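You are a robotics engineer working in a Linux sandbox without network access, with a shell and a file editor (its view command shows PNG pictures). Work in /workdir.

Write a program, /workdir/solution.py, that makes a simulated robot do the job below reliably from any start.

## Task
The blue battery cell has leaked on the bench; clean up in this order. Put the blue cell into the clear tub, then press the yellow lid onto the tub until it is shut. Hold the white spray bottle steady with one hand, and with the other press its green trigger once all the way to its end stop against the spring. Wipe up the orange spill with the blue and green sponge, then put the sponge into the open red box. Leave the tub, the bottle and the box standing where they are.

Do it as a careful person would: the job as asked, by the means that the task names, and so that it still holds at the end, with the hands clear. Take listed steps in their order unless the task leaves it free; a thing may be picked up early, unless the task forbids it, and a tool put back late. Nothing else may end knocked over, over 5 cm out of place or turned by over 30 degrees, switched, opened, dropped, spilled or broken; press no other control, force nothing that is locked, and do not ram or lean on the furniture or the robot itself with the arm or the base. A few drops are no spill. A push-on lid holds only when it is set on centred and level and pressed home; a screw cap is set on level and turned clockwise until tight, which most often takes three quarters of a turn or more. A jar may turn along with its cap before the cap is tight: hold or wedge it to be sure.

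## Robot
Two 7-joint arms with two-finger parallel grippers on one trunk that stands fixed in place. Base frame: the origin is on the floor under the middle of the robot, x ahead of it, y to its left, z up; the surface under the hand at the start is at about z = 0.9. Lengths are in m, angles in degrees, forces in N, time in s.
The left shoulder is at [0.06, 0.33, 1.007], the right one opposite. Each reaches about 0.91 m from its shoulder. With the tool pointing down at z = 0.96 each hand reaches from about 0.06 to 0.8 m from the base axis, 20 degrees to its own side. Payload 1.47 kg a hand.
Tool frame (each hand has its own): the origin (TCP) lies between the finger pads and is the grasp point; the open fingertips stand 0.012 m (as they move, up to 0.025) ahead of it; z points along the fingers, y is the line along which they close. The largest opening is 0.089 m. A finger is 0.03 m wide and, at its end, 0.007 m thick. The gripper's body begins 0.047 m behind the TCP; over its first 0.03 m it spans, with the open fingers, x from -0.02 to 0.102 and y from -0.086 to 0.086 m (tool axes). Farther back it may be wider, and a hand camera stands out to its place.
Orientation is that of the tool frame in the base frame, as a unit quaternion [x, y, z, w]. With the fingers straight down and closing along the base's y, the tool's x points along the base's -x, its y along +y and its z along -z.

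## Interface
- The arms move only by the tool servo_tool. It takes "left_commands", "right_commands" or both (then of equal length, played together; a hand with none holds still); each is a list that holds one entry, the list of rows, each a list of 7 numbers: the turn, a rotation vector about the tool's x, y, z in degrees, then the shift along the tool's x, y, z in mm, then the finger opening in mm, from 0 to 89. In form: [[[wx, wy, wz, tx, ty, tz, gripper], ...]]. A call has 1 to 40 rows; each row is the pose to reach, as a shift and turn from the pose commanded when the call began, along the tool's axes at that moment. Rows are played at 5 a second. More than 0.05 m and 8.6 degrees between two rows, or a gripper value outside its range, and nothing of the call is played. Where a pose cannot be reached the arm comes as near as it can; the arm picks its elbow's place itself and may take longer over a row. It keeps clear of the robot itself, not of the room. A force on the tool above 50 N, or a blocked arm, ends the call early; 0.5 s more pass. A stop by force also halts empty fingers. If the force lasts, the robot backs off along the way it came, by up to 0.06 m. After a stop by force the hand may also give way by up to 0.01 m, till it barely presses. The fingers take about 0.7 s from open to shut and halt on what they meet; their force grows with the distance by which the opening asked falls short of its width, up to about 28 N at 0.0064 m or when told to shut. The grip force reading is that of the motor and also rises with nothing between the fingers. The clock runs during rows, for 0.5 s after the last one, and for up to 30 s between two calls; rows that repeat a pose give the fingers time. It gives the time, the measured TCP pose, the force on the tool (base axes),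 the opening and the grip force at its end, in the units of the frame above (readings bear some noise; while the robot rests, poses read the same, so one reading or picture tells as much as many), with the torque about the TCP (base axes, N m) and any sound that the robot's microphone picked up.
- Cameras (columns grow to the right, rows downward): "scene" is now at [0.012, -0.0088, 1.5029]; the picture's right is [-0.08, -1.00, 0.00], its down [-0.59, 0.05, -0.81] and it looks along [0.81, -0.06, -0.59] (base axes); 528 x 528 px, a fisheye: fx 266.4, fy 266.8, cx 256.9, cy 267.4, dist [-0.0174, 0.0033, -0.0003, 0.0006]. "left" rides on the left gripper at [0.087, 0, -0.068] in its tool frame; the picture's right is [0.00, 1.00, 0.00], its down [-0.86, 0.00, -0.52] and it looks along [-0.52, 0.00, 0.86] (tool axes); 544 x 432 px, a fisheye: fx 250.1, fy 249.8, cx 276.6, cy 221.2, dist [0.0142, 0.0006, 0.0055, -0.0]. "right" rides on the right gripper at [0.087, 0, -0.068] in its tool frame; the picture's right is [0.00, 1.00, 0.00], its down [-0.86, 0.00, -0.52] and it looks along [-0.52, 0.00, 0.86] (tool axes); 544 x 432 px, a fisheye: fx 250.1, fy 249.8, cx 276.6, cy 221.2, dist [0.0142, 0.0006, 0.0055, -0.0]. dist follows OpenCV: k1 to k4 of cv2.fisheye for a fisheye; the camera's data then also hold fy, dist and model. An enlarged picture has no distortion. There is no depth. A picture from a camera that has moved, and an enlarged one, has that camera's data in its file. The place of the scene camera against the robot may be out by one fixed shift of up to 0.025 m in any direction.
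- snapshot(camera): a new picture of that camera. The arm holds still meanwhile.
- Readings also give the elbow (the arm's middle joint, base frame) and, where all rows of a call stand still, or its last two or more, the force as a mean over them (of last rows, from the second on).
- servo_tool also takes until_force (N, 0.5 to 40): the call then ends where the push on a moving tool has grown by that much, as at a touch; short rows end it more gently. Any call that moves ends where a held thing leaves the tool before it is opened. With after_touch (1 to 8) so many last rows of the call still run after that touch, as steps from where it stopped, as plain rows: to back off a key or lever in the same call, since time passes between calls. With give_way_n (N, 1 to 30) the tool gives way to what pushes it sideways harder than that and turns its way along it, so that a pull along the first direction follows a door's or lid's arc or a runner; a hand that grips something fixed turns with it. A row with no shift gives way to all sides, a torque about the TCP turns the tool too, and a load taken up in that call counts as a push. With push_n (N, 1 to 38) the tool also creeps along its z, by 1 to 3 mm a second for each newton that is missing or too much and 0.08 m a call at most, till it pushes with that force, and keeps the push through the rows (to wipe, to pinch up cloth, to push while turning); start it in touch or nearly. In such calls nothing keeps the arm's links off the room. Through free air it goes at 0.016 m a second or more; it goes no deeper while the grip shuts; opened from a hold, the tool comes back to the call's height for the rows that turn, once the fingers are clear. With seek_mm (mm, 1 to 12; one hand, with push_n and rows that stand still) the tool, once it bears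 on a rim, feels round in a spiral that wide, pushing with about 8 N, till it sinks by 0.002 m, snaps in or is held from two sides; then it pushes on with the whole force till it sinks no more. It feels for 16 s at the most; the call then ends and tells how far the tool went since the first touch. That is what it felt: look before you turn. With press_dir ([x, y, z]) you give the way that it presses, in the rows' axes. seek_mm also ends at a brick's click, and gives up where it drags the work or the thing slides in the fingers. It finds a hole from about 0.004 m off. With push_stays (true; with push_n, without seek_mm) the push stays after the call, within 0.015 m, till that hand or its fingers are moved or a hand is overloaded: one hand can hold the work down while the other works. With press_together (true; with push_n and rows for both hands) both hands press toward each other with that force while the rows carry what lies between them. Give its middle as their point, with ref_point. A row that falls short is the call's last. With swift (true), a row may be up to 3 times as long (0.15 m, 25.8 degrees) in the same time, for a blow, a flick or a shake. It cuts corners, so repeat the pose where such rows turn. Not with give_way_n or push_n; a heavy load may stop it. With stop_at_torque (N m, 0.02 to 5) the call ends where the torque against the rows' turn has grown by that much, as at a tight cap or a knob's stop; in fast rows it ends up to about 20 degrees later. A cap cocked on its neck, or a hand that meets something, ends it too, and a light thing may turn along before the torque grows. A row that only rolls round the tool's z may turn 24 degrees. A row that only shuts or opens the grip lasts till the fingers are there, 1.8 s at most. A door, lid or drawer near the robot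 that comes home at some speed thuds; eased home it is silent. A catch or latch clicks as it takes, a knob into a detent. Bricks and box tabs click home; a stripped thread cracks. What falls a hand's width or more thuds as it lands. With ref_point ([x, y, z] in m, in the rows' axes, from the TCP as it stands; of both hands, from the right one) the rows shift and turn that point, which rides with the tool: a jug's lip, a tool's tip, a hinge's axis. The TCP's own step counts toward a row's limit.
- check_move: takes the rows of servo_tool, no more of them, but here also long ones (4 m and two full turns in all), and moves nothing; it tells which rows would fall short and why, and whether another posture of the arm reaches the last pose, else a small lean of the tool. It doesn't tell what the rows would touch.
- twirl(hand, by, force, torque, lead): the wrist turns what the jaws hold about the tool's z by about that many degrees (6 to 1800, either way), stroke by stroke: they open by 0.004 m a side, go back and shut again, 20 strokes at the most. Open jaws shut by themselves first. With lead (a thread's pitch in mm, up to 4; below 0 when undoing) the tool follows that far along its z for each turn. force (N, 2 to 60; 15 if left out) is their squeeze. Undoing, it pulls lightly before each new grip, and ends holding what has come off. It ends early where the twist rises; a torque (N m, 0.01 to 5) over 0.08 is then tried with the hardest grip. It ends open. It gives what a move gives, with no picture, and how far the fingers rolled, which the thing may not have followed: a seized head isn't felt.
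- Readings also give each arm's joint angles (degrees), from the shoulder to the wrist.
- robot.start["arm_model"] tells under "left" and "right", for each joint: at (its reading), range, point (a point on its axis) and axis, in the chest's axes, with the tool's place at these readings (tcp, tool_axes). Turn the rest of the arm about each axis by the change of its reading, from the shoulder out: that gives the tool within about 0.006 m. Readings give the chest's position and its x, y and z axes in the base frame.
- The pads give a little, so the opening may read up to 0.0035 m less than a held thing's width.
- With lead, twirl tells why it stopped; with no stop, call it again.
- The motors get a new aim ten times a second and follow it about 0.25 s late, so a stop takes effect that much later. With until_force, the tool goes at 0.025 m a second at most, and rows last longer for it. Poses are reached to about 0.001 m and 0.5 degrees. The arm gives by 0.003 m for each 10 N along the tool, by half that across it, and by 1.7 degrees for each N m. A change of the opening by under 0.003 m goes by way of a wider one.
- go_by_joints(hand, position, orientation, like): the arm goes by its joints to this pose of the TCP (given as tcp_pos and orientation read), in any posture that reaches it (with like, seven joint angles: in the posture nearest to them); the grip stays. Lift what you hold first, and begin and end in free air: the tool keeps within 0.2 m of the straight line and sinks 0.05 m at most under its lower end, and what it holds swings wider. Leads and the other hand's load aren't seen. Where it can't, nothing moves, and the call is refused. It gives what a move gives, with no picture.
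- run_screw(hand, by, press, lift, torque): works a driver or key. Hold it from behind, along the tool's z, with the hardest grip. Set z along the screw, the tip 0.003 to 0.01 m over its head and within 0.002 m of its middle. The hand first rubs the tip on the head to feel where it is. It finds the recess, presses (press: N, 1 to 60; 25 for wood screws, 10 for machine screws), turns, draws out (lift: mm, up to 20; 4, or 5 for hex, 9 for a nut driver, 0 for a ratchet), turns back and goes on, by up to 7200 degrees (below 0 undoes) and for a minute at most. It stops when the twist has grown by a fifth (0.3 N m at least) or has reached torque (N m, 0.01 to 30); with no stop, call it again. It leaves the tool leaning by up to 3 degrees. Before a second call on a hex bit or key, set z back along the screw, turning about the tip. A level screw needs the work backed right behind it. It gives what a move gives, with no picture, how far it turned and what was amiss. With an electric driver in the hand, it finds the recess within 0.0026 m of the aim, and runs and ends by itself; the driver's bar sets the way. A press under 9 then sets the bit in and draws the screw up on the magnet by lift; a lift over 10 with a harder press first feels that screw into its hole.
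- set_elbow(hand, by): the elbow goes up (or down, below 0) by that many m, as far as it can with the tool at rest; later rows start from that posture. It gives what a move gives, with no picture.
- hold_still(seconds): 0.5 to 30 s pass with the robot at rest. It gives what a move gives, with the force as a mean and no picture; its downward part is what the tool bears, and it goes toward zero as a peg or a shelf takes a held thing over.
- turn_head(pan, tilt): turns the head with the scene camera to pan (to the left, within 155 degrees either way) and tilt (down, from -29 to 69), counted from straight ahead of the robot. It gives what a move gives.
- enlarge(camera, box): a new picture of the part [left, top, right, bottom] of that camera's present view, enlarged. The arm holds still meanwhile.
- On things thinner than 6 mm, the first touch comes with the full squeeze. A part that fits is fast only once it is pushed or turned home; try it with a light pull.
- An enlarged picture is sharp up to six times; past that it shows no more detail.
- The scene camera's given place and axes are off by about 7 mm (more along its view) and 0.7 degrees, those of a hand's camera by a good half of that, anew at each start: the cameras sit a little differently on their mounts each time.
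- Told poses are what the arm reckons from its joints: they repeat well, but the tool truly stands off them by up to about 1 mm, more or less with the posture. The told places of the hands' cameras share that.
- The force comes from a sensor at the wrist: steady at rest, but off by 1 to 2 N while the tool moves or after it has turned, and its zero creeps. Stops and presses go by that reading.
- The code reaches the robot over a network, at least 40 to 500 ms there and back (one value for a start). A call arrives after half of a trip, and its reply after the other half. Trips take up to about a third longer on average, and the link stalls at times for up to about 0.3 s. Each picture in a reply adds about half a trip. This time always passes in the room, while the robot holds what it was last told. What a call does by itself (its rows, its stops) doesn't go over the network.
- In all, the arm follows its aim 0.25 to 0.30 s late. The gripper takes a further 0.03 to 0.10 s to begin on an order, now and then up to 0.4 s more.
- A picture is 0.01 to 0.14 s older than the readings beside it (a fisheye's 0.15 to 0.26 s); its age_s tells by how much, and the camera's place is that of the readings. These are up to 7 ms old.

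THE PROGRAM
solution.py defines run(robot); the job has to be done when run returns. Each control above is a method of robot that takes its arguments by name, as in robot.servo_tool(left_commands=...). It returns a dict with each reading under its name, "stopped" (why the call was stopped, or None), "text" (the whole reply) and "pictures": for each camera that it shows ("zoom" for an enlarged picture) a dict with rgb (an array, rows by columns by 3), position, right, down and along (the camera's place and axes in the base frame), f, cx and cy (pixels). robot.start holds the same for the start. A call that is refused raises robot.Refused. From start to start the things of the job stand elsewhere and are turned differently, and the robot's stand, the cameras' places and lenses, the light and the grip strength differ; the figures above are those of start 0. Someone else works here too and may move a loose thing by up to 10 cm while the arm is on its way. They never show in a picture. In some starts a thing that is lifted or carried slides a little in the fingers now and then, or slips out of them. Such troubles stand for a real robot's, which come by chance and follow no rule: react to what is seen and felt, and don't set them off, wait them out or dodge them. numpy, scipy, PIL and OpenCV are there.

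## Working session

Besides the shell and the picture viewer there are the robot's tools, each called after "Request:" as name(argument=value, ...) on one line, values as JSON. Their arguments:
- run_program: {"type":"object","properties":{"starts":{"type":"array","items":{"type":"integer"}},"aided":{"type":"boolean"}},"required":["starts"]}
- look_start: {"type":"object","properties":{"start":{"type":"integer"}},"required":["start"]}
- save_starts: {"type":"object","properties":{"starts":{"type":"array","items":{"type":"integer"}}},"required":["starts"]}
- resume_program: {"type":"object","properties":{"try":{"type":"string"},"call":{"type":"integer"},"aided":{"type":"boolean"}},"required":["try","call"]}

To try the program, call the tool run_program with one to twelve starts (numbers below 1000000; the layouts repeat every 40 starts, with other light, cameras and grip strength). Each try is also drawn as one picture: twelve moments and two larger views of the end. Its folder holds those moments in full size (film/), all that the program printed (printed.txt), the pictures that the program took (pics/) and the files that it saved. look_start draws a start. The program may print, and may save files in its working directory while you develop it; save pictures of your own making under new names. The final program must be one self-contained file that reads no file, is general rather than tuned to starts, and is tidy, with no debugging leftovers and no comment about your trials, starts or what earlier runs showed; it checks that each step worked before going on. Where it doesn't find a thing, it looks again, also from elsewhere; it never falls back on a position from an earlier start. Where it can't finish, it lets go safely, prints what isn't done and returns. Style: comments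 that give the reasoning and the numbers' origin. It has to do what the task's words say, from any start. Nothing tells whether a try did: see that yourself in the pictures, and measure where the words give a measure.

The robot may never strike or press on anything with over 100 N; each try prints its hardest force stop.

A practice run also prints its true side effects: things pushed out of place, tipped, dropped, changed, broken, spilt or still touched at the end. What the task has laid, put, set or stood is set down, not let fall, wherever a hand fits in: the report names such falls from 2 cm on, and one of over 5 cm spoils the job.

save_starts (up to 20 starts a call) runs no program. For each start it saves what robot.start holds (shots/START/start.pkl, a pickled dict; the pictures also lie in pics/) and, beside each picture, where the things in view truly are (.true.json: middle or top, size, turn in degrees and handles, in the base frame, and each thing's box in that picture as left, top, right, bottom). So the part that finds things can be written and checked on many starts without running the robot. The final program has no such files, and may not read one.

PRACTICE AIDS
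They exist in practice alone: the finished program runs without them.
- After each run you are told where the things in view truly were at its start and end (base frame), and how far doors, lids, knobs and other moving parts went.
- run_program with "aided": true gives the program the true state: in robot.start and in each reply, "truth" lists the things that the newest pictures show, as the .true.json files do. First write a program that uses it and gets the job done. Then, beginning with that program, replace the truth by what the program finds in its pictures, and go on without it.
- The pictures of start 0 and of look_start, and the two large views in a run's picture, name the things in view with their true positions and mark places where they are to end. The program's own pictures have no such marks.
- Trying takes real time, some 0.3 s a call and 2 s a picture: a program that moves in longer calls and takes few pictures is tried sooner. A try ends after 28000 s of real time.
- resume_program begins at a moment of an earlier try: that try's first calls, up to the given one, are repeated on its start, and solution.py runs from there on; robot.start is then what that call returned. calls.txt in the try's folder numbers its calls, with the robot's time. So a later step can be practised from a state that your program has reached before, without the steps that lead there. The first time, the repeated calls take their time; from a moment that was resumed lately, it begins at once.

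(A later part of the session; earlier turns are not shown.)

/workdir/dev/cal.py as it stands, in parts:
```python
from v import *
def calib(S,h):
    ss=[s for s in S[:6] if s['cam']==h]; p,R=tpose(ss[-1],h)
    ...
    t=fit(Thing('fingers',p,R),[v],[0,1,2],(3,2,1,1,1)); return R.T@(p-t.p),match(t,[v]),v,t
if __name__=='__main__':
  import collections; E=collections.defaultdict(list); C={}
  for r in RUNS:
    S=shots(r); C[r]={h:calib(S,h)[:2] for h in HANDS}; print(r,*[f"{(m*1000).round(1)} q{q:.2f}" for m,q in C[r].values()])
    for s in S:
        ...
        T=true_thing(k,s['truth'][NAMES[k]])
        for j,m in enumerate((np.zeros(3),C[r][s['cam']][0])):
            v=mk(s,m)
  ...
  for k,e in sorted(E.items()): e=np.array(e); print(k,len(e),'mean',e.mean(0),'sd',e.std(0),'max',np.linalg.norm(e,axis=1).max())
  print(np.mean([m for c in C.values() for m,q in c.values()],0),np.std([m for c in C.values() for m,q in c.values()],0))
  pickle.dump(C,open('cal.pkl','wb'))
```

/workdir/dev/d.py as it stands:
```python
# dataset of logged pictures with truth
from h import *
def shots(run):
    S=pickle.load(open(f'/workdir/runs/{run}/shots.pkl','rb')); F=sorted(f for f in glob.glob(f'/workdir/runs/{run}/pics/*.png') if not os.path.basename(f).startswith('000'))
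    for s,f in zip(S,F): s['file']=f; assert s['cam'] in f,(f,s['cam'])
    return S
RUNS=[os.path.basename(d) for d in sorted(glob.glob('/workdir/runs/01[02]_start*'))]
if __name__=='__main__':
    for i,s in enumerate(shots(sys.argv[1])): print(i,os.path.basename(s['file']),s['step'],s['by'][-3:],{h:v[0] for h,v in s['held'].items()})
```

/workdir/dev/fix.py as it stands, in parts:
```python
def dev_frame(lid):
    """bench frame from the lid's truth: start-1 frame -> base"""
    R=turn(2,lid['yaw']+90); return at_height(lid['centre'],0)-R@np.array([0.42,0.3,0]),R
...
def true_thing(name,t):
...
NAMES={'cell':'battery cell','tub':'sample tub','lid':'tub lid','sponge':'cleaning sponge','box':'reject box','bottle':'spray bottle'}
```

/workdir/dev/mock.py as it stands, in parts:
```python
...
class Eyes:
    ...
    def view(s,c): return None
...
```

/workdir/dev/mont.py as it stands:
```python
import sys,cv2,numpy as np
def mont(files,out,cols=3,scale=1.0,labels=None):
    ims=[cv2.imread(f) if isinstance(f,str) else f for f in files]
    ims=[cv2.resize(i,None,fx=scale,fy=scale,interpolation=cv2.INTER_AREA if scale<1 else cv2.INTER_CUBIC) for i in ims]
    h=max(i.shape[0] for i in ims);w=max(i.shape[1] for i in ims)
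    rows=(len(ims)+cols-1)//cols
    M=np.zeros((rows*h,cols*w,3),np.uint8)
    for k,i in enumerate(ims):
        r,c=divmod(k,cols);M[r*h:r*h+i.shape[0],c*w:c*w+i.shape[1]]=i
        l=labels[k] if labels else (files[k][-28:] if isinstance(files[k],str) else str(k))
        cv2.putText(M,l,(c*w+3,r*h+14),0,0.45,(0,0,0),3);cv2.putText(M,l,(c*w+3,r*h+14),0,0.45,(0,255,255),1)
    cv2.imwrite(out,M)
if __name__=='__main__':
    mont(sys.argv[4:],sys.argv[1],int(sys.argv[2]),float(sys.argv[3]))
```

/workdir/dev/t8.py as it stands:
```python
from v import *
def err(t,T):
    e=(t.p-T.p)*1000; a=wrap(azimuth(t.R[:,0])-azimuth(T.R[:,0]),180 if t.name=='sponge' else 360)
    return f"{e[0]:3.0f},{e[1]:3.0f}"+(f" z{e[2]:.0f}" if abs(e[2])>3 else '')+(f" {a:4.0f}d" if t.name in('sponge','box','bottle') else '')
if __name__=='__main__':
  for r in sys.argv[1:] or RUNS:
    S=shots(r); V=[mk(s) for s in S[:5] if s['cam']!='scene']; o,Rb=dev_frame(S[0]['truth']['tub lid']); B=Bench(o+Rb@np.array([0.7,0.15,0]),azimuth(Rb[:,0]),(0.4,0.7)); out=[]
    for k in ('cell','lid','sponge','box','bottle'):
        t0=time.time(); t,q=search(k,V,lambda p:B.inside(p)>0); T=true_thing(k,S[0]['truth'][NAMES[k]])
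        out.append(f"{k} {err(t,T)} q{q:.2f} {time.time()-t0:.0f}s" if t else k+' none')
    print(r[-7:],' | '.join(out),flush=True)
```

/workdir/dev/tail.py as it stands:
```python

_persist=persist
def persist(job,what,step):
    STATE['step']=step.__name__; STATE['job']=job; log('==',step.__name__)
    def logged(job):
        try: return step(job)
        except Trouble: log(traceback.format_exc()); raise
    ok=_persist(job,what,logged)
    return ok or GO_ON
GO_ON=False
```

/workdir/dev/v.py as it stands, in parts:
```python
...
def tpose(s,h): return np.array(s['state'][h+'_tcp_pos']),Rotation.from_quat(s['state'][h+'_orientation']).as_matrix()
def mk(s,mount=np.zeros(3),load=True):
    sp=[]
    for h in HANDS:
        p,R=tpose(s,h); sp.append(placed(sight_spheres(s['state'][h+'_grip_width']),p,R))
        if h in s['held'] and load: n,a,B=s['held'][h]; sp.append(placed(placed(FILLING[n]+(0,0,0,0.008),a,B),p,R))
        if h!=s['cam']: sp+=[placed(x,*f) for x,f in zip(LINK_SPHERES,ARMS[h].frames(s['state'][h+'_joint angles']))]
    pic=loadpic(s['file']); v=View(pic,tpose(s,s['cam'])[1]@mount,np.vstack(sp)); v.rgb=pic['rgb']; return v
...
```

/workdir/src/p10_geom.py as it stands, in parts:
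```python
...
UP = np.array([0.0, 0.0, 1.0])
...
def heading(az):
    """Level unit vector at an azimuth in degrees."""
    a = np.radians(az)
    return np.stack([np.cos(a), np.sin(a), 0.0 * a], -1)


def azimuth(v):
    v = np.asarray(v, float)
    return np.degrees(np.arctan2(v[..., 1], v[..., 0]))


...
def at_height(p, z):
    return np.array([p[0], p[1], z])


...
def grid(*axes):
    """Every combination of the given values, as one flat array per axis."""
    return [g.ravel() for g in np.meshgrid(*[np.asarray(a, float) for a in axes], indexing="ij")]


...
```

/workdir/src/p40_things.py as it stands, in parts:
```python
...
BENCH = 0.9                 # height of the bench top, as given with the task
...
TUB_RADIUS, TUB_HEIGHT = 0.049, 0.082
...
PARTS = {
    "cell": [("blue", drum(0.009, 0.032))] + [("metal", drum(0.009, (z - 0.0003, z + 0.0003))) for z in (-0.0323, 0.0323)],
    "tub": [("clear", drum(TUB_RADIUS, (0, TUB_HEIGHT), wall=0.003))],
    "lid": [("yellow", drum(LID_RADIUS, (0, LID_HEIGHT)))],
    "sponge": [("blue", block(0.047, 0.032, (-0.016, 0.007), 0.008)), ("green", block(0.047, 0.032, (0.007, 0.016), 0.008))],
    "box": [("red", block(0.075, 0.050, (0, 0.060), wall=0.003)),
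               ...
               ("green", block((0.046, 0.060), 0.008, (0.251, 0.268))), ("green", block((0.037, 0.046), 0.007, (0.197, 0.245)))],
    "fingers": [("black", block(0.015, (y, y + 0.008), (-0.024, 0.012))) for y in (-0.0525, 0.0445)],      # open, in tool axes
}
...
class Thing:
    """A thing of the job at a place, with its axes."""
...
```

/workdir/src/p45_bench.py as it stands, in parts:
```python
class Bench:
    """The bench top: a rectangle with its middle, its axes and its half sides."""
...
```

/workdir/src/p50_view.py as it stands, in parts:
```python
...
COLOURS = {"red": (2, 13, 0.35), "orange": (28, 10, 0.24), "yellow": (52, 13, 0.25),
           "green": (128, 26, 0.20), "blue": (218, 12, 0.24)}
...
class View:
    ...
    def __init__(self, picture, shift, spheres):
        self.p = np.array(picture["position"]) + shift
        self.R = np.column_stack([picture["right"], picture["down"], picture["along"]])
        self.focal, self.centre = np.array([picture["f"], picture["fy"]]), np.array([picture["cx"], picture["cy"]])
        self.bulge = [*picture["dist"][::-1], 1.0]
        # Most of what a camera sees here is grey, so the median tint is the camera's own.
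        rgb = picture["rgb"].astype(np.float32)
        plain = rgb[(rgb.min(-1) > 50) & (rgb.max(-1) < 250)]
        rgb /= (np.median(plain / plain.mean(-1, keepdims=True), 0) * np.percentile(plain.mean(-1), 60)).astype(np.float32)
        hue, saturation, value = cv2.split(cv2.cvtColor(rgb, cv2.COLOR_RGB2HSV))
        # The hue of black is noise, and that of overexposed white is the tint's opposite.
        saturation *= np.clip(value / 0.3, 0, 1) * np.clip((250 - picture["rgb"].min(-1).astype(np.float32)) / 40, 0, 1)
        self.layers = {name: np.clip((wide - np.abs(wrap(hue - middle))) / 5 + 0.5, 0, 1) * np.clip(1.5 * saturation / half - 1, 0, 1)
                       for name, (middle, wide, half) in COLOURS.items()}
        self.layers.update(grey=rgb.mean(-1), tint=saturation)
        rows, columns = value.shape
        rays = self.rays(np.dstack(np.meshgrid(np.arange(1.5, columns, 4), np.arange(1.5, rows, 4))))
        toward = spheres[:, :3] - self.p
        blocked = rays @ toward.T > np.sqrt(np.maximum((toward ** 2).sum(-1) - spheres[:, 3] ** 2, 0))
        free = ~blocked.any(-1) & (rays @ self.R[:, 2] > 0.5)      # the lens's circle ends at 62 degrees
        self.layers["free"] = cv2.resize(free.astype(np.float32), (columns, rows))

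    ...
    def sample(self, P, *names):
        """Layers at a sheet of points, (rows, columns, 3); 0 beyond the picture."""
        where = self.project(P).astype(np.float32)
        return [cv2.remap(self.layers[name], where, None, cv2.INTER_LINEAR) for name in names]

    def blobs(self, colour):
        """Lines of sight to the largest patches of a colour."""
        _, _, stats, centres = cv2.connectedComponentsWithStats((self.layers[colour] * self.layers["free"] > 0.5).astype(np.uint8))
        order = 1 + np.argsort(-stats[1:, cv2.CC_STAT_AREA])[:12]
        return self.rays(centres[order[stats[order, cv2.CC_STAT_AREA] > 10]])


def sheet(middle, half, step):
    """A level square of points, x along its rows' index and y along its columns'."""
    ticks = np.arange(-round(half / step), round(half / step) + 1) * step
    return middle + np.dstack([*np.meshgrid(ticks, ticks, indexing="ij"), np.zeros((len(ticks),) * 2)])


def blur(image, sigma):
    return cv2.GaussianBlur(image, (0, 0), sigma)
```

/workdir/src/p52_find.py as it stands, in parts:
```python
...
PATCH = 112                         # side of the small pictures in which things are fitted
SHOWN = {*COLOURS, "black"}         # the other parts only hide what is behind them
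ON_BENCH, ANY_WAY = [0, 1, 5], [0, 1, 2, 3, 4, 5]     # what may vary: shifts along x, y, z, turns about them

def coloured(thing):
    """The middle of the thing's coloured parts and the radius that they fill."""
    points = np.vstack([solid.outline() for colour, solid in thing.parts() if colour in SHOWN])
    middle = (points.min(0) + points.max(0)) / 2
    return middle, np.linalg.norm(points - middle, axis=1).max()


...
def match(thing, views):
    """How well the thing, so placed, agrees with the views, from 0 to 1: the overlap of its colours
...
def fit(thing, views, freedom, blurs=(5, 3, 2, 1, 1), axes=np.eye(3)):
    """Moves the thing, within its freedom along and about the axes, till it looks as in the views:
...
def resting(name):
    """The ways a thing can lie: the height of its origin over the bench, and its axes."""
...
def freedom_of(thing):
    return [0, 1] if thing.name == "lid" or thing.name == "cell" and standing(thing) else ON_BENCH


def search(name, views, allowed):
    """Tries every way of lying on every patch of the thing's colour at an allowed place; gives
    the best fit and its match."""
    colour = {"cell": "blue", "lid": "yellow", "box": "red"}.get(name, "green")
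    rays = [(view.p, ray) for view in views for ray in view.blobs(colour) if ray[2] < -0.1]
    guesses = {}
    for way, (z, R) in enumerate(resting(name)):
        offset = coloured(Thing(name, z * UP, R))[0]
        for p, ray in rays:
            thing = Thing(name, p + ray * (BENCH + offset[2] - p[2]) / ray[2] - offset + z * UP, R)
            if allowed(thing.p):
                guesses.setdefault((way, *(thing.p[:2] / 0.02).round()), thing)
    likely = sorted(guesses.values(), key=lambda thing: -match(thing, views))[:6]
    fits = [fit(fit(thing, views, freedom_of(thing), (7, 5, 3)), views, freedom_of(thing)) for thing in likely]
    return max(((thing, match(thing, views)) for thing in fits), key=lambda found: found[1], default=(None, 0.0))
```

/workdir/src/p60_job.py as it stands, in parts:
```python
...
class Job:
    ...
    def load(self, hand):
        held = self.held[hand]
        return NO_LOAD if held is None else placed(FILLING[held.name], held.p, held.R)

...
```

View /tmp/m.png

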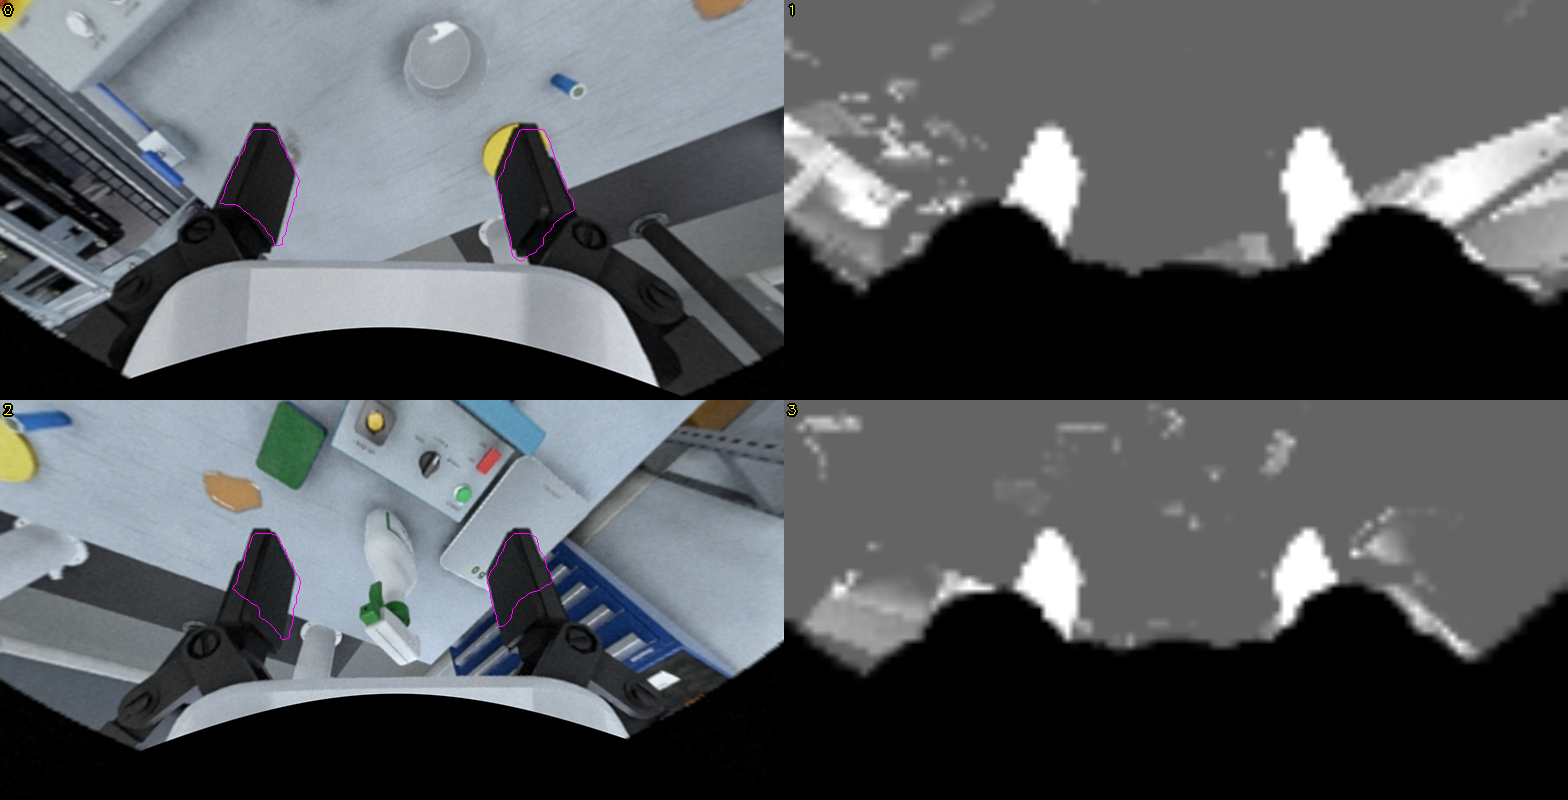

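```bash
cd /workdir && python3 - <<'E'
s=open('src/p40_things.py').read()
i=s.index('    "fingers"'); j=s.index('\n',i)+1; s=s[:i]+s[j:]
open('src/p40_things.py','w').write(s)
s=open('src/p52_find.py').read()
s=s.replace("if colour in SHOWN","if colour in COLOURS")
s=s.replace('''SHOWN = {*COLOURS, "black"}         # the other parts only hide what is behind them
''','')
open('src/p52_find.py','w').write(s)
s=open('src/p50_view.py').read()
s+='''

def climb(score, start, steps):
    """The best point near the start, by grids of seven points a side with these steps."""
    best = np.array(start, float)
    for step in steps:
        near = best + np.column_stack(grid(*[np.arange(-3, 4)] * len(best))) * step
        best = near[score(near).argmax()]
    return best


# Edges that outline an open finger for its camera, in mm of tool axes: both ends and the way outward.
FINGER_EDGES = [((15, 47, 12), (15, 52, 12), (0, 0, 1)), ((15, 52.5, 10), (15, 52.5, -2), (0, 1, 0)),
                ((12, 44.5, 11), (-11, 44.5, 11), (0, -1, 0)), ((-13.5, 44.5, 8), (-13.5, 44.5, -16), (0, -1, 0))]


def mount_error(views, p, R):
    """How far a hand's camera truly stands from its given place, in tool axes: the shift that puts
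    the outline of the open fingers where its views show it. p, R is the tool's pose in the first
    view. The brightest of all views has the black fingers against a bright ground."""
    views[0].layers["bright"] = blur(np.minimum(np.max([view.layers["grey"] for view in views], 0), 0.9), 1)
    edges = [(np.linspace(a, b, 6) * (1, side, 1), np.tile(out, (6, 1)) * (1, side, 1)) for a, b, out in FINGER_EDGES for side in (1, -1)]
    points, out = (np.vstack(column) / 1000 for column in zip(*edges))

    def contrast(shifts):
        outside, inside = (views[0].sample(p + (points + side * out - shifts[:, None]) @ R.T, "bright")[0] for side in (1, -1))
        return (outside - inside).mean(1)

    return climb(contrast, np.zeros(3), (0.003, 0.001, 0.0005, 0.0002))
'''
open('src/p50_view.py','w').write(s)
s=open('dev/cal.py').read()
i=s.index("    ss=["); j=s.index("if __name__")
s=s[:i]+"    ss=[s for s in S[:6] if s['cam']==h]; return mount_error([mk(s) for s in ss],*tpose(ss[0],h)),0\n"+s[j:]
s=s.replace('print(r,*[f"{(m*1000).round(1)} q{q:.2f}" for m,q in C[r].values()])','r[-2:] in("t1","t2","t3") and print(r,*[f"{(m*1000).round(1)}" for m,q in C[r].values()])')
s=s.replace("enumerate((np.zeros(3),C[r][s['cam']][0]))","enumerate((C[r][s['cam']][0],))")
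s=s.replace("print(np.mean([m","print(1000*np.mean([m").replace(",np.std([m",",1000*np.std([m")
open('dev/cal.py','w').write(s)
E
cd dev; python3 cal.py
```

```text
010_start1 [ 4.5 -1.5  0.8] [-0.5 -1.3 -1. ]
010_start2 [ 1.   2.8 -4.3] [ 2.7 -2.3  5.5]
010_start3 [ 0.5 -4.7  0.5] [-0.3  1.5 -5.9]
012_start1 [ 4.8 -1.7  0.7] [-0.7 -0.7 -0.6]
012_start2 [ 1.   3.3 -4.3] [ 2.7 -2.   5.8]
012_start3 [ 0.5 -4.8  0.5] [-0.5  1.7 -5.2]
('lid', 0) 131 mean [ 1.087  -0.4102  0.2995] sd [0.954  0.9551 0.3255] max 3.681766236854951
('sponge', 0) 60 mean [0.5877 0.0926 0.4422] sd [1.2149 1.071  0.6151] max 3.3568932555550837
[ 0.5167 -0.1042  0.8   ] [2.6861 2.475  3.929 ]
```

```bash
cd /workdir && python3 - <<'E'
s=open('src/p50_view.py').read()
i=s.index("FINGER_EDGES = "); j=s.index("\n\n\ndef mount_error")
s=s[:i]+'''FINGER_EDGES = [((14.5, 47, 11), (14.5, 52, 11), (0, 0, 1)), ((14.5, 52.5, 9), (14.5, 52.5, -3), (0, 1, 0)),
                ((11, 44.5, 10), (-11, 44.5, 10), (0, -1, 0)), ((-14, 44.5, 7), (-14, 44.5, -17), (0, -1, 0))]'''+s[j:]
open('src/p50_view.py','w').write(s)
s=open('src/p52_find.py').read()
i=s.index("def search(")
s=s[:i]+'''def search(name, views, allowed):
    """Tries the thing, lying in every way, with each of its parts on each patch of that part's
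    colour. Gives the best fit at an allowed place, and its match."""
    parts = [(colour, solid.centre) for colour, solid in PARTS[name] if colour in COLOURS]
    ways, guesses = resting(name), []
    for colour, centre in parts:
        for view in views:
            rays = view.blobs(colour)
            for z, R in ways:
                offset = R @ centre
                places = view.p + rays * (BENCH + z + offset[2] - view.p[2]) / np.minimum(rays[:, 2:], -0.1) - offset
                guesses += [Thing(name, at_height(p, BENCH + z), R) for p in places[allowed(places)]]
    if not guesses:
        return None, 0.0
    # A quick vote first: in how many views do the parts' middles fall on their colours?
    votes = sum(view.sample(np.array([[g.p + g.R @ centre] for g in guesses]), colour)[0][:, 0] for colour, centre in parts for view in views)
    distinct = {}
    for i in np.argsort(-votes):
        distinct.setdefault((*(guesses[i].p / 0.015).round(), *guesses[i].R.ravel().round(1)), guesses[i])
    likely = sorted(list(distinct.values())[:120], key=lambda thing: -match(thing, views))[:6]
    fits = [fit(fit(thing, views, freedom_of(thing), (7, 5, 3)), views, freedom_of(thing)) for thing in likely]
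    return max(((thing, match(thing, views)) for thing in fits), key=lambda found: found[1])
'''
open('src/p52_find.py','w').write(s)
s=open('dev/t8.py').read()
s=s.replace("V=[mk(s) for","V=[mk(s,C[r][s['cam']][0]) for").replace("from v import *","from v import *\nC=pickle.load(open('/workdir/dev/cal.pkl','rb'))").replace(" {time.time()-t0:.0f}s","").replace("flush=True","f'{time.time()-t1:.0f}s',flush=True").replace("out=[]","out=[]; t1=time.time()")
open('dev/t8.py','w').write(s)
E
cd dev; python3 cal.py | tail -3; R=$(python3 -c "from d import *; print(*[r for r in RUNS if r not in('010_start1','010_start2','010_start3')])"); set -- $R; python3 t8.py ${@:1:10} > /tmp/a.txt & python3 t8.py ${@:11} > /tmp/b.txt; wait; cat /tmp/a.txt /tmp/b.txt
```

```text
('lid', 0) 131 mean [ 0.2917 -0.3898  0.1062] sd [0.9137 0.9484 0.2694] max 3.346839412731348
('sponge', 0) 60 mean [-0.223   0.0557  0.3443] sd [1.2978 1.0942 0.6295] max 4.278082660778505
[ 0.0167 -0.1021 -0.1875] [2.7048 2.477  3.9258]
start10 cell 333,759 z-23 q0.71 | lid   0, -1 q0.82 | sponge  -0,  1    1d q0.82 | box   3, -2    0d q0.89 | bottle   2,  2    3d q0.59 5s
start17 cell   2,  0 q0.75 | lid   1,  1 q0.93 | sponge   3, -1    1d q0.82 | box   4, -1    1d q0.90 | bottle   1, -1   -0d q0.69 5s
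start20 cell   1, -2 q0.72 | lid   1,  0 q0.89 | sponge   3,  1    0d q0.80 | box   3,  2   -2d q0.93 | bottle  -0, -0   -2d q0.54 4s
start25 cell  -3,  1 q0.76 | lid  -1,  2 q0.92 | sponge   0,  1    1d q0.82 | box   0,  5    3d q0.86 | bottle  20, 10   23d q0.60 4s
start34 cell  -0,  1 q0.81 | lid  -2,  0 q0.93 | sponge  -1,  0    1d q0.88 | box   1,  4   -0d q0.85 | bottle 425,-341  115d q0.52 4s
_start5 cell   2, -2 q0.75 | lid   1, -1 q0.90 | sponge   2, -1    1d q0.78 | box   5,  1   -0d q0.80 | bottle  -0, -2    2d q0.65 5s
_start6 cell  -1, -2 q0.71 | lid   0, -2 q0.94 | sponge 515,540 z17  -80d q0.25 | box   2, -4    1d q0.91 | bottle  -1, -1   -1d q0.65 4s
_start7 cell  -1,  0 q0.78 | lid  -1,  1 q0.95 | sponge  -1,  0    0d q0.85 | box   2,  0   -1d q0.87 | bottle  -1, -2    2d q0.69 4s
_start9 cell  -4,  1 q0.65 | lid  -2, -0 q0.90 | sponge  -1, -3    1d q0.83 | box  -1, -0    2d q0.90 | bottle   2, -0    4d q0.68 4s
_start1 cell   3, -2 q0.80 | lid   1, -1 q0.93 | sponge   3, -2    1d q0.78 | box   4, -2    2d q0.85 | bottle  -1,  2    1d q0.63 5s
start11 cell  -0, -1 q0.82 | lid  -0, -1 q0.93 | sponge   0,  0    0d q0.83 | box   1,  1    1d q0.92 | bottle  -2,  1    2d q0.74 4s
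start12 cell   2,  1 q0.69 | lid  -0, -1 q0.93 | sponge   2, -1    0d q0.75 | box   4,  1   -0d q0.89 | bottle   0,  2   -2d q0.69 5s
start14 cell   1, -1 q0.79 | lid   1, -1 q0.95 | sponge   1, -1    1d q0.85 | box   2,  2    2d q0.90 | bottle  -1,  1    3d q0.73 4s
start16 cell   1, -2 q0.70 | lid   2, -1 q0.93 | sponge   3, -1    1d q0.83 | box   3,  0    0d q0.86 | bottle  -1,  1   -1d q0.64 4s
start19 cell   1, -3 q0.78 | lid   0, -1 q0.90 | sponge  -0,  2    1d q0.81 | box   1,  0    0d q0.90 | bottle   0, -1    4d q0.66 4s
_start2 cell   2,  2 q0.68 | lid   1, -0 q0.90 | sponge   1, -1    1d q0.82 | box   4, -2    0d q0.91 | bottle  -1,  1   -1d q0.68 6s
start22 cell   1, -0 q0.75 | lid   1, -0 q0.91 | sponge   2,  1    0d q0.80 | box   4,  1    0d q0.86 | bottle   0,  1    3d q0.67 6s
_start3 cell  -0, -1 q0.81 | lid  -1, -1 q0.94 | sponge  -0, -0    0d q0.88 | box   1,  2   -0d q0.80 | bottle   1,  2    3d q0.62 5s
start30 cell   2, -1 q0.76 | lid   0, -0 q0.93 | sponge   0, -1   -0d q0.83 | box   3, -0   -1d q0.91 | bottle  -0, -0    2d q0.62 5s
start36 cell   1,  2 q0.74 | lid   1,  2 q0.92 | sponge   1, -2    2d q0.84 | box   4,  1   -3d q0.88 | bottle 276,-63  115d q0.53 4s
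_start4 cell   2, -2 q0.79 | lid   1, -2 q0.93 | sponge   2, -1    1d q0.79 | box   3, -0    1d q0.87 | bottle  -2, -5   13d q0.85 4s
```

```bash
cd /workdir/dev && python3 - <<'E'
from v import *
C=pickle.load(open('cal.pkl','rb')); ims=[]
for r,i in (('012_start12',6),('012_start4',6),('012_start12',15),('012_start22',0),('012_start19',8),('012_start30',3)):
    s=shots(r)[i]; v=mk(s,C[r][s['cam']][0]); T=true_thing('tub',s['truth'][NAMES['tub']])
    for z in (0.082,0.003):
        g=v.sample(sheet(T.p+z*UP,0.07,0.0005),'grey')[0]; im=cv2.cvtColor(np.clip((g-np.median(g))*400+128,0,255).astype(np.uint8),cv2.COLOR_GRAY2BGR)
        for rad in (49,) if z>0.05 else (42,46):
            for a in range(0,360,30): cv2.circle(im,tuple((140+2*rad*heading(a)[:2]).round().astype(int)),1,(0,0,255),-1)
        ims.append(im)
mont(ims,'/tmp/m.png',6,1.0)
E
```

```text
(no output)
```

View /tmp/m.png

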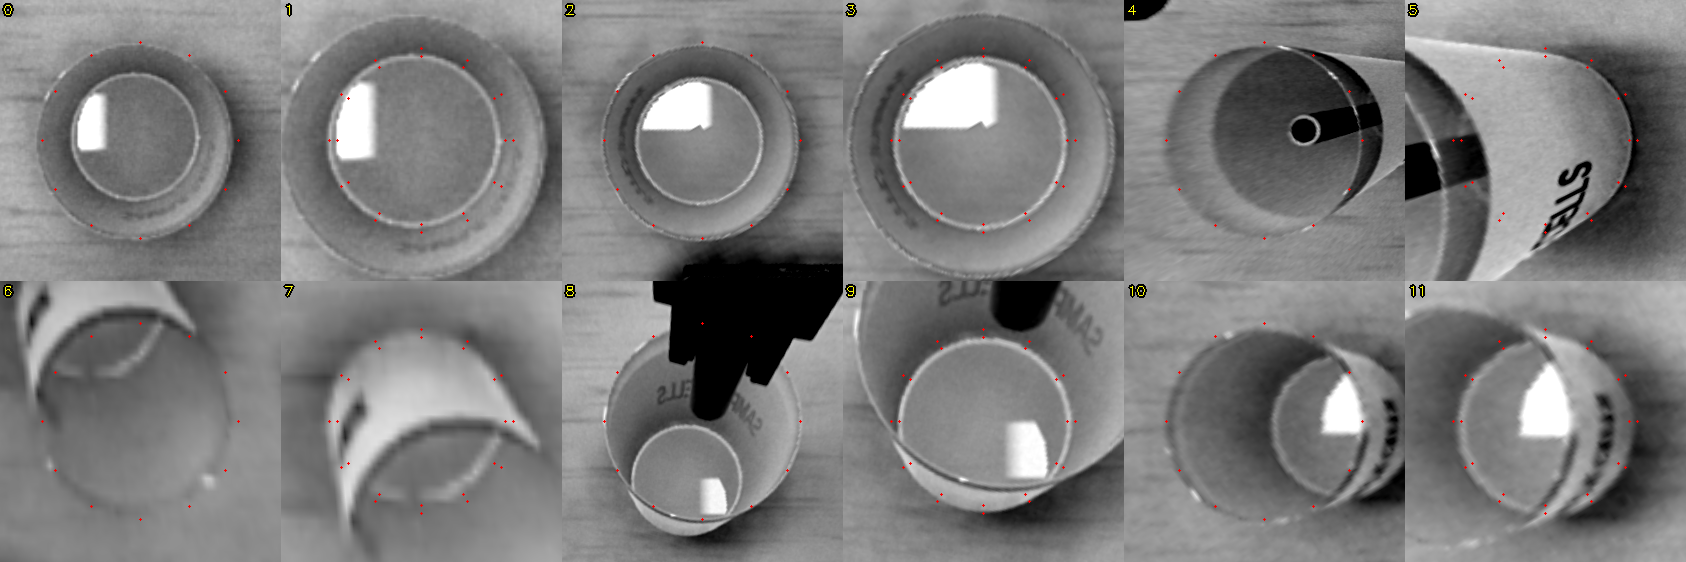

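```bash
cd /workdir && python3 - <<'E'
s=open('src/p50_view.py').read()
s=s.replace('''        self.layers.update(grey=rgb.mean(-1), tint=saturation)
''','''        grey = rgb.mean(-1)
        slope = np.hypot(*np.gradient(blur(grey, 1)))      # an edge is what stands out from the grain
        self.layers.update(grey=grey, tint=saturation, edge=slope ** 2 / (slope ** 2 + 4 * np.median(slope[value > 0.5]) ** 2))
''')
open('src/p50_view.py','w').write(s)
E
cat > src/p54_tub.py <<'E'

# ---------------------------------------------------------------- finding the tub

# The tub has no colour of its own, but three level circles show: radius, height, and weight.
# They are its rim, its label's upper edge and its foot.
TUB_CIRCLES = [(0.048, TUB_HEIGHT, 1.0), (0.047, 0.070, 0.3), (0.0428, 0.003, 1.0)]


def find_tub(views, middle, half, step, allowed):
    """The place within a square where edges run best along the tub's circles, and the share of
    the circles that they cover. Doubled angles make an edge count whichever side is brighter."""
    places = sheet(at_height(middle, BENCH), half + 0.055, step)
    offsets = sheet(np.zeros(3), 0.055, step)
    twice = 2 * np.radians(azimuth(offsets))
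    score, shown = 0.0, 0.0
    for radius, z, weight in TUB_CIRCLES:
        band = np.exp(-0.5 * ((np.linalg.norm(offsets, axis=-1) - radius) / (0.0005 + 0.7 * step)) ** 2)
        cosine = sine = seen = 0.0
        for view in views:
            grey, edge, free, tint = view.sample(places + z * UP, "grey", "edge", "free", "tint")
            slopes = np.gradient(blur(grey, max(0.8, 0.001 / step)))
            angle, edge = 2 * np.arctan2(slopes[1], slopes[0]), edge * free * (blur(tint, 0.002 / step) < 0.15)
            cosine, sine, seen = cosine + edge * np.cos(angle), sine + edge * np.sin(angle), seen + free
        band *= weight / band.sum()
        score += cv2.filter2D(cosine, -1, band * np.cos(twice)) + cv2.filter2D(sine, -1, band * np.sin(twice))
        shown += cv2.filter2D(seen, -1, band)
    score *= allowed(places) & (np.abs(places - middle)[..., :2].max(-1) <= half)
    score /= np.maximum(shown, 0.6 * len(views) * sum(weight for *_, weight in TUB_CIRCLES))
    best = np.unravel_index(score.argmax(), score.shape)
    find_tub.score, find_tub.places = score, places
    return Thing("tub", places[best], np.eye(3)), float(score[best])
E
cd dev && cat > t10.py <<'E'
from t8 import *
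def second(t,rad=0.02):
    far=np.linalg.norm(find_tub.places-t.p,axis=-1)>rad; return find_tub.score[far].max()
for r in sys.argv[1:]:
    S=shots(r); V=[mk(s,C[r][s['cam']][0]) for s in S[:5] if s['cam']!='scene']; o,Rb=dev_frame(S[0]['truth']['tub lid']); B=Bench(o+Rb@np.array([0.7,0.15,0]),azimuth(Rb[:,0]),(0.4,0.7))
    ok=lambda p:B.inside(p)>0.03; t0=time.time()
    t,q=find_tub(V,B.p,0.8,0.003,ok); T=true_thing('tub',S[0]['truth'][NAMES['tub']]); out=[f"{err(t,T)} q{q:.2f}/{second(t):.2f} {time.time()-t0:.1f}s"]
    for s in S:
        if s['cam']=='scene': continue
        tag={('tub_the_cell','inspect','face'):'top',('tub_the_cell','stow','approach'):'cell',('stow','inspect','face'):'in',('shut_the_tub','cover_tub','approach'):'lid',('shut_the_tub','press_lid','approach'):'press'}.get(tuple(s['by'][-3:]))
        if not tag or s['step']=='box_the_sponge': continue
        T=true_thing('tub',s['truth'][NAMES['tub']]); t,q=find_tub([mk(s,C[r][s['cam']][0])],T.p+[0.0104,0.0206,0],0.12,0.001,ok); out.append(f"{tag}{err(t,T)} {q:.2f}/{second(t):.2f}")
    print(r[-4:],'|'.join(out[:6]),flush=True)
E
R=$(python3 -c "from d import *; print(*[r for r in RUNS if r not in('010_start1','010_start2','010_start3')])"); echo $R > R.txt; cat > par.sh <<'E'
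s=$1; set -- $(cat R.txt); n=$(( $# / 2 )); python3 $s ${@:1:$n} > /tmp/a.txt 2>&1 & python3 $s ${@:$((n+1))} > /tmp/b.txt 2>&1; wait; cat /tmp/a.txt /tmp/b.txt
E
bash par.sh t10.py
```

```text
rt10  -2,  0 q0.32/0.21 0.6s|top -1, -2 0.58/0.27|cell -1, -2 0.61/0.20|in  0, -2 0.62/0.26
rt17   2,  1 q0.42/0.21 0.5s|top  2,  2 0.62/0.25
rt20   1,  1 q0.36/0.21 0.5s|top -2,  4 0.55/0.32|cell  1,  2 0.64/0.24|in -1,  2 0.60/0.31|lid  0,  2 0.36/0.27|press 12, 13 0.15/0.13
rt25  -1,  0 q0.37/0.20 0.5s|top  0,  1 0.61/0.25|cell -2, -0 0.55/0.13|in  1, -0 0.63/0.23
rt34  -2,  2 q0.39/0.20 0.5s|top -1,  2 0.57/0.21|cell -3,  1 0.61/0.16|in -1,  1 0.65/0.27
art5  -0, -3 q0.41/0.23 0.5s|top  2,  2 0.61/0.26|cell  0, -1 0.59/0.18|in  1,  3 0.63/0.28|lid  2,  1 0.39/0.23|press 20,  9 0.17/0.13
art6  -2, -3 q0.38/0.23 0.5s|top  0,  1 0.55/0.25|cell  0, -3 0.62/0.23|in  1, -2 0.61/0.24|lid  1, -0 0.31/0.19|press 29, -9 0.19/0.12
art7   0, -1 q0.47/0.25 0.5s|top  0,  2 0.61/0.27|cell  1,  2 0.56/0.24|in  0,  2 0.57/0.21|lid -1,  2 0.48/0.22|press100, 48 0.20/0.17
art9  -2,  0 q0.24/0.21 0.5s|top  0,  1 0.53/0.24|cell -2, -0 0.55/0.15|in -1,  3 0.55/0.22
art1  -1, -1 q0.32/0.23 0.5s|top  2, -1 0.49/0.19|cell -1, -2 0.46/0.15|in  2, -0 0.52/0.21|lid  1,  2 0.36/0.16|press 16, -2 0.16/0.07
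rt11  -3,  0 q0.39/0.22 0.6s|top -1,  1 0.53/0.25|cell  0,  1 0.64/0.25|in -1,  1 0.56/0.27|lid -1,  2 0.36/0.23|press118, 40 0.25/0.23
rt12  -2,  0 q0.38/0.21 0.5s|top  0, -3 0.61/0.30|cell  0,  2 0.53/0.14|in  0, -1 0.60/0.27|lid  0, -0 0.41/0.20|press 16, -5 0.13/0.09
rt14   1, -2 q0.43/0.20 0.5s|top  1,  1 0.64/0.36|cell  0, -1 0.62/0.18|in  1,  1 0.66/0.32|lid  0,  1 0.47/0.20|press 14, -1 0.20/0.10
rt16   1, -3 q0.34/0.25 0.5s|top  0, -1 0.64/0.29|cell  0, -1 0.62/0.16|in  1, -1 0.68/0.30|lid  0,  3 0.41/0.22|press 16,  1 0.16/0.11
rt19   2, -1 q0.35/0.23 0.5s|top  1,  1 0.65/0.30|cell  2, -0 0.60/0.17|in  2,  2 0.64/0.26|lid  1,  2 0.38/0.18|press 16,  2 0.14/0.12
art2   3,  0 q0.34/0.20 0.5s|top  1, -0 0.61/0.26|cell  0, -2 0.55/0.18|in  1, -0 0.64/0.25|lid -2, -1 0.40/0.30|press124,-46 0.18/0.11
rt22   0,  0 q0.34/0.23 0.5s|top  1, -1 0.58/0.30|cell  0, -0 0.64/0.21|in  0,  1 0.57/0.29|lid -2,  1 0.46/0.23|press 19, -0 0.17/0.13
art3  -3, -1 q0.33/0.24 0.4s|top  2, -0 0.56/0.27|cell  1, -2 0.57/0.18|in  2, -1 0.57/0.28|lid -2,  2 0.37/0.25|press100, 69 0.12/0.11
rt30  -1, -2 q0.39/0.19 0.5s|top  2, -1 0.64/0.25|cell -1, -0 0.57/0.18|in  0,  1 0.67/0.25|lid  0,  2 0.48/0.16|press 14, -2 0.18/0.09
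rt36   2,  0 q0.40/0.24 0.4s|top  1,  3 0.70/0.31|cell  1,  2 0.63/0.20|in -1,  4 0.68/0.30|lid -1,  2 0.40/0.21|press106,131 0.16/0.12
art4   1, -2 q0.42/0.22 0.5s|top  1, -1 0.64/0.24|cell  1, -0 0.64/0.24|in  1, -0 0.66/0.27|lid  1,  1 0.32/0.20|press123,  9 0.26/0.22
```

```bash
cd /workdir; wc -l src/* dev/*.py; cat dev/ab.sh
```

```text
    17 src/p00_head.py
   146 src/p10_geom.py
   246 src/p20_world.py
    96 src/p30_rig.py
    64 src/p40_things.py
    26 src/p45_bench.py
   105 src/p50_view.py
   122 src/p52_find.py
    31 src/p54_tub.py
   178 src/p60_job.py
   228 src/p70_carry.py
   181 src/p72_lid.py
    99 src/p74_spray.py
    70 src/p76_wipe.py
    51 src/p90_main.py
    63 dev/aid.py
    19 dev/cal.py
    23 dev/cal2.py
     9 dev/d.py
    25 dev/e1.py
    18 dev/e2.py
    47 dev/e3.py
    22 dev/e4.py
    61 dev/e5.py
    21 dev/fix.py
    27 dev/g1.py
    14 dev/h.py
    11 dev/k0.py
    19 dev/k1.py
    54 dev/lib0.py
    65 dev/mock.py
    14 dev/mont.py
    14 dev/o1.py
    19 dev/o2.py
    21 dev/rp.py
    17 dev/spills.py
    11 dev/t.py
    13 dev/t10.py
     8 dev/t3.py
     8 dev/t5.py
    17 dev/t6.py
    17 dev/t7.py
    12 dev/t8.py
    17 dev/t9.py
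    15 dev/tab.py
    10 dev/tail.py
    11 dev/trig.py
    19 dev/v.py
    45 dev/xlib.py
  2446 total
cd /workdir; cat $(ls src/p*.py | grep -v 'p5\|p9') dev/fix.py dev/aid.py src/p90_main.py dev/tail.py $1 > solution.py; python3 -c "import ast;ast.parse(open('/workdir/solution.py').read())"
```

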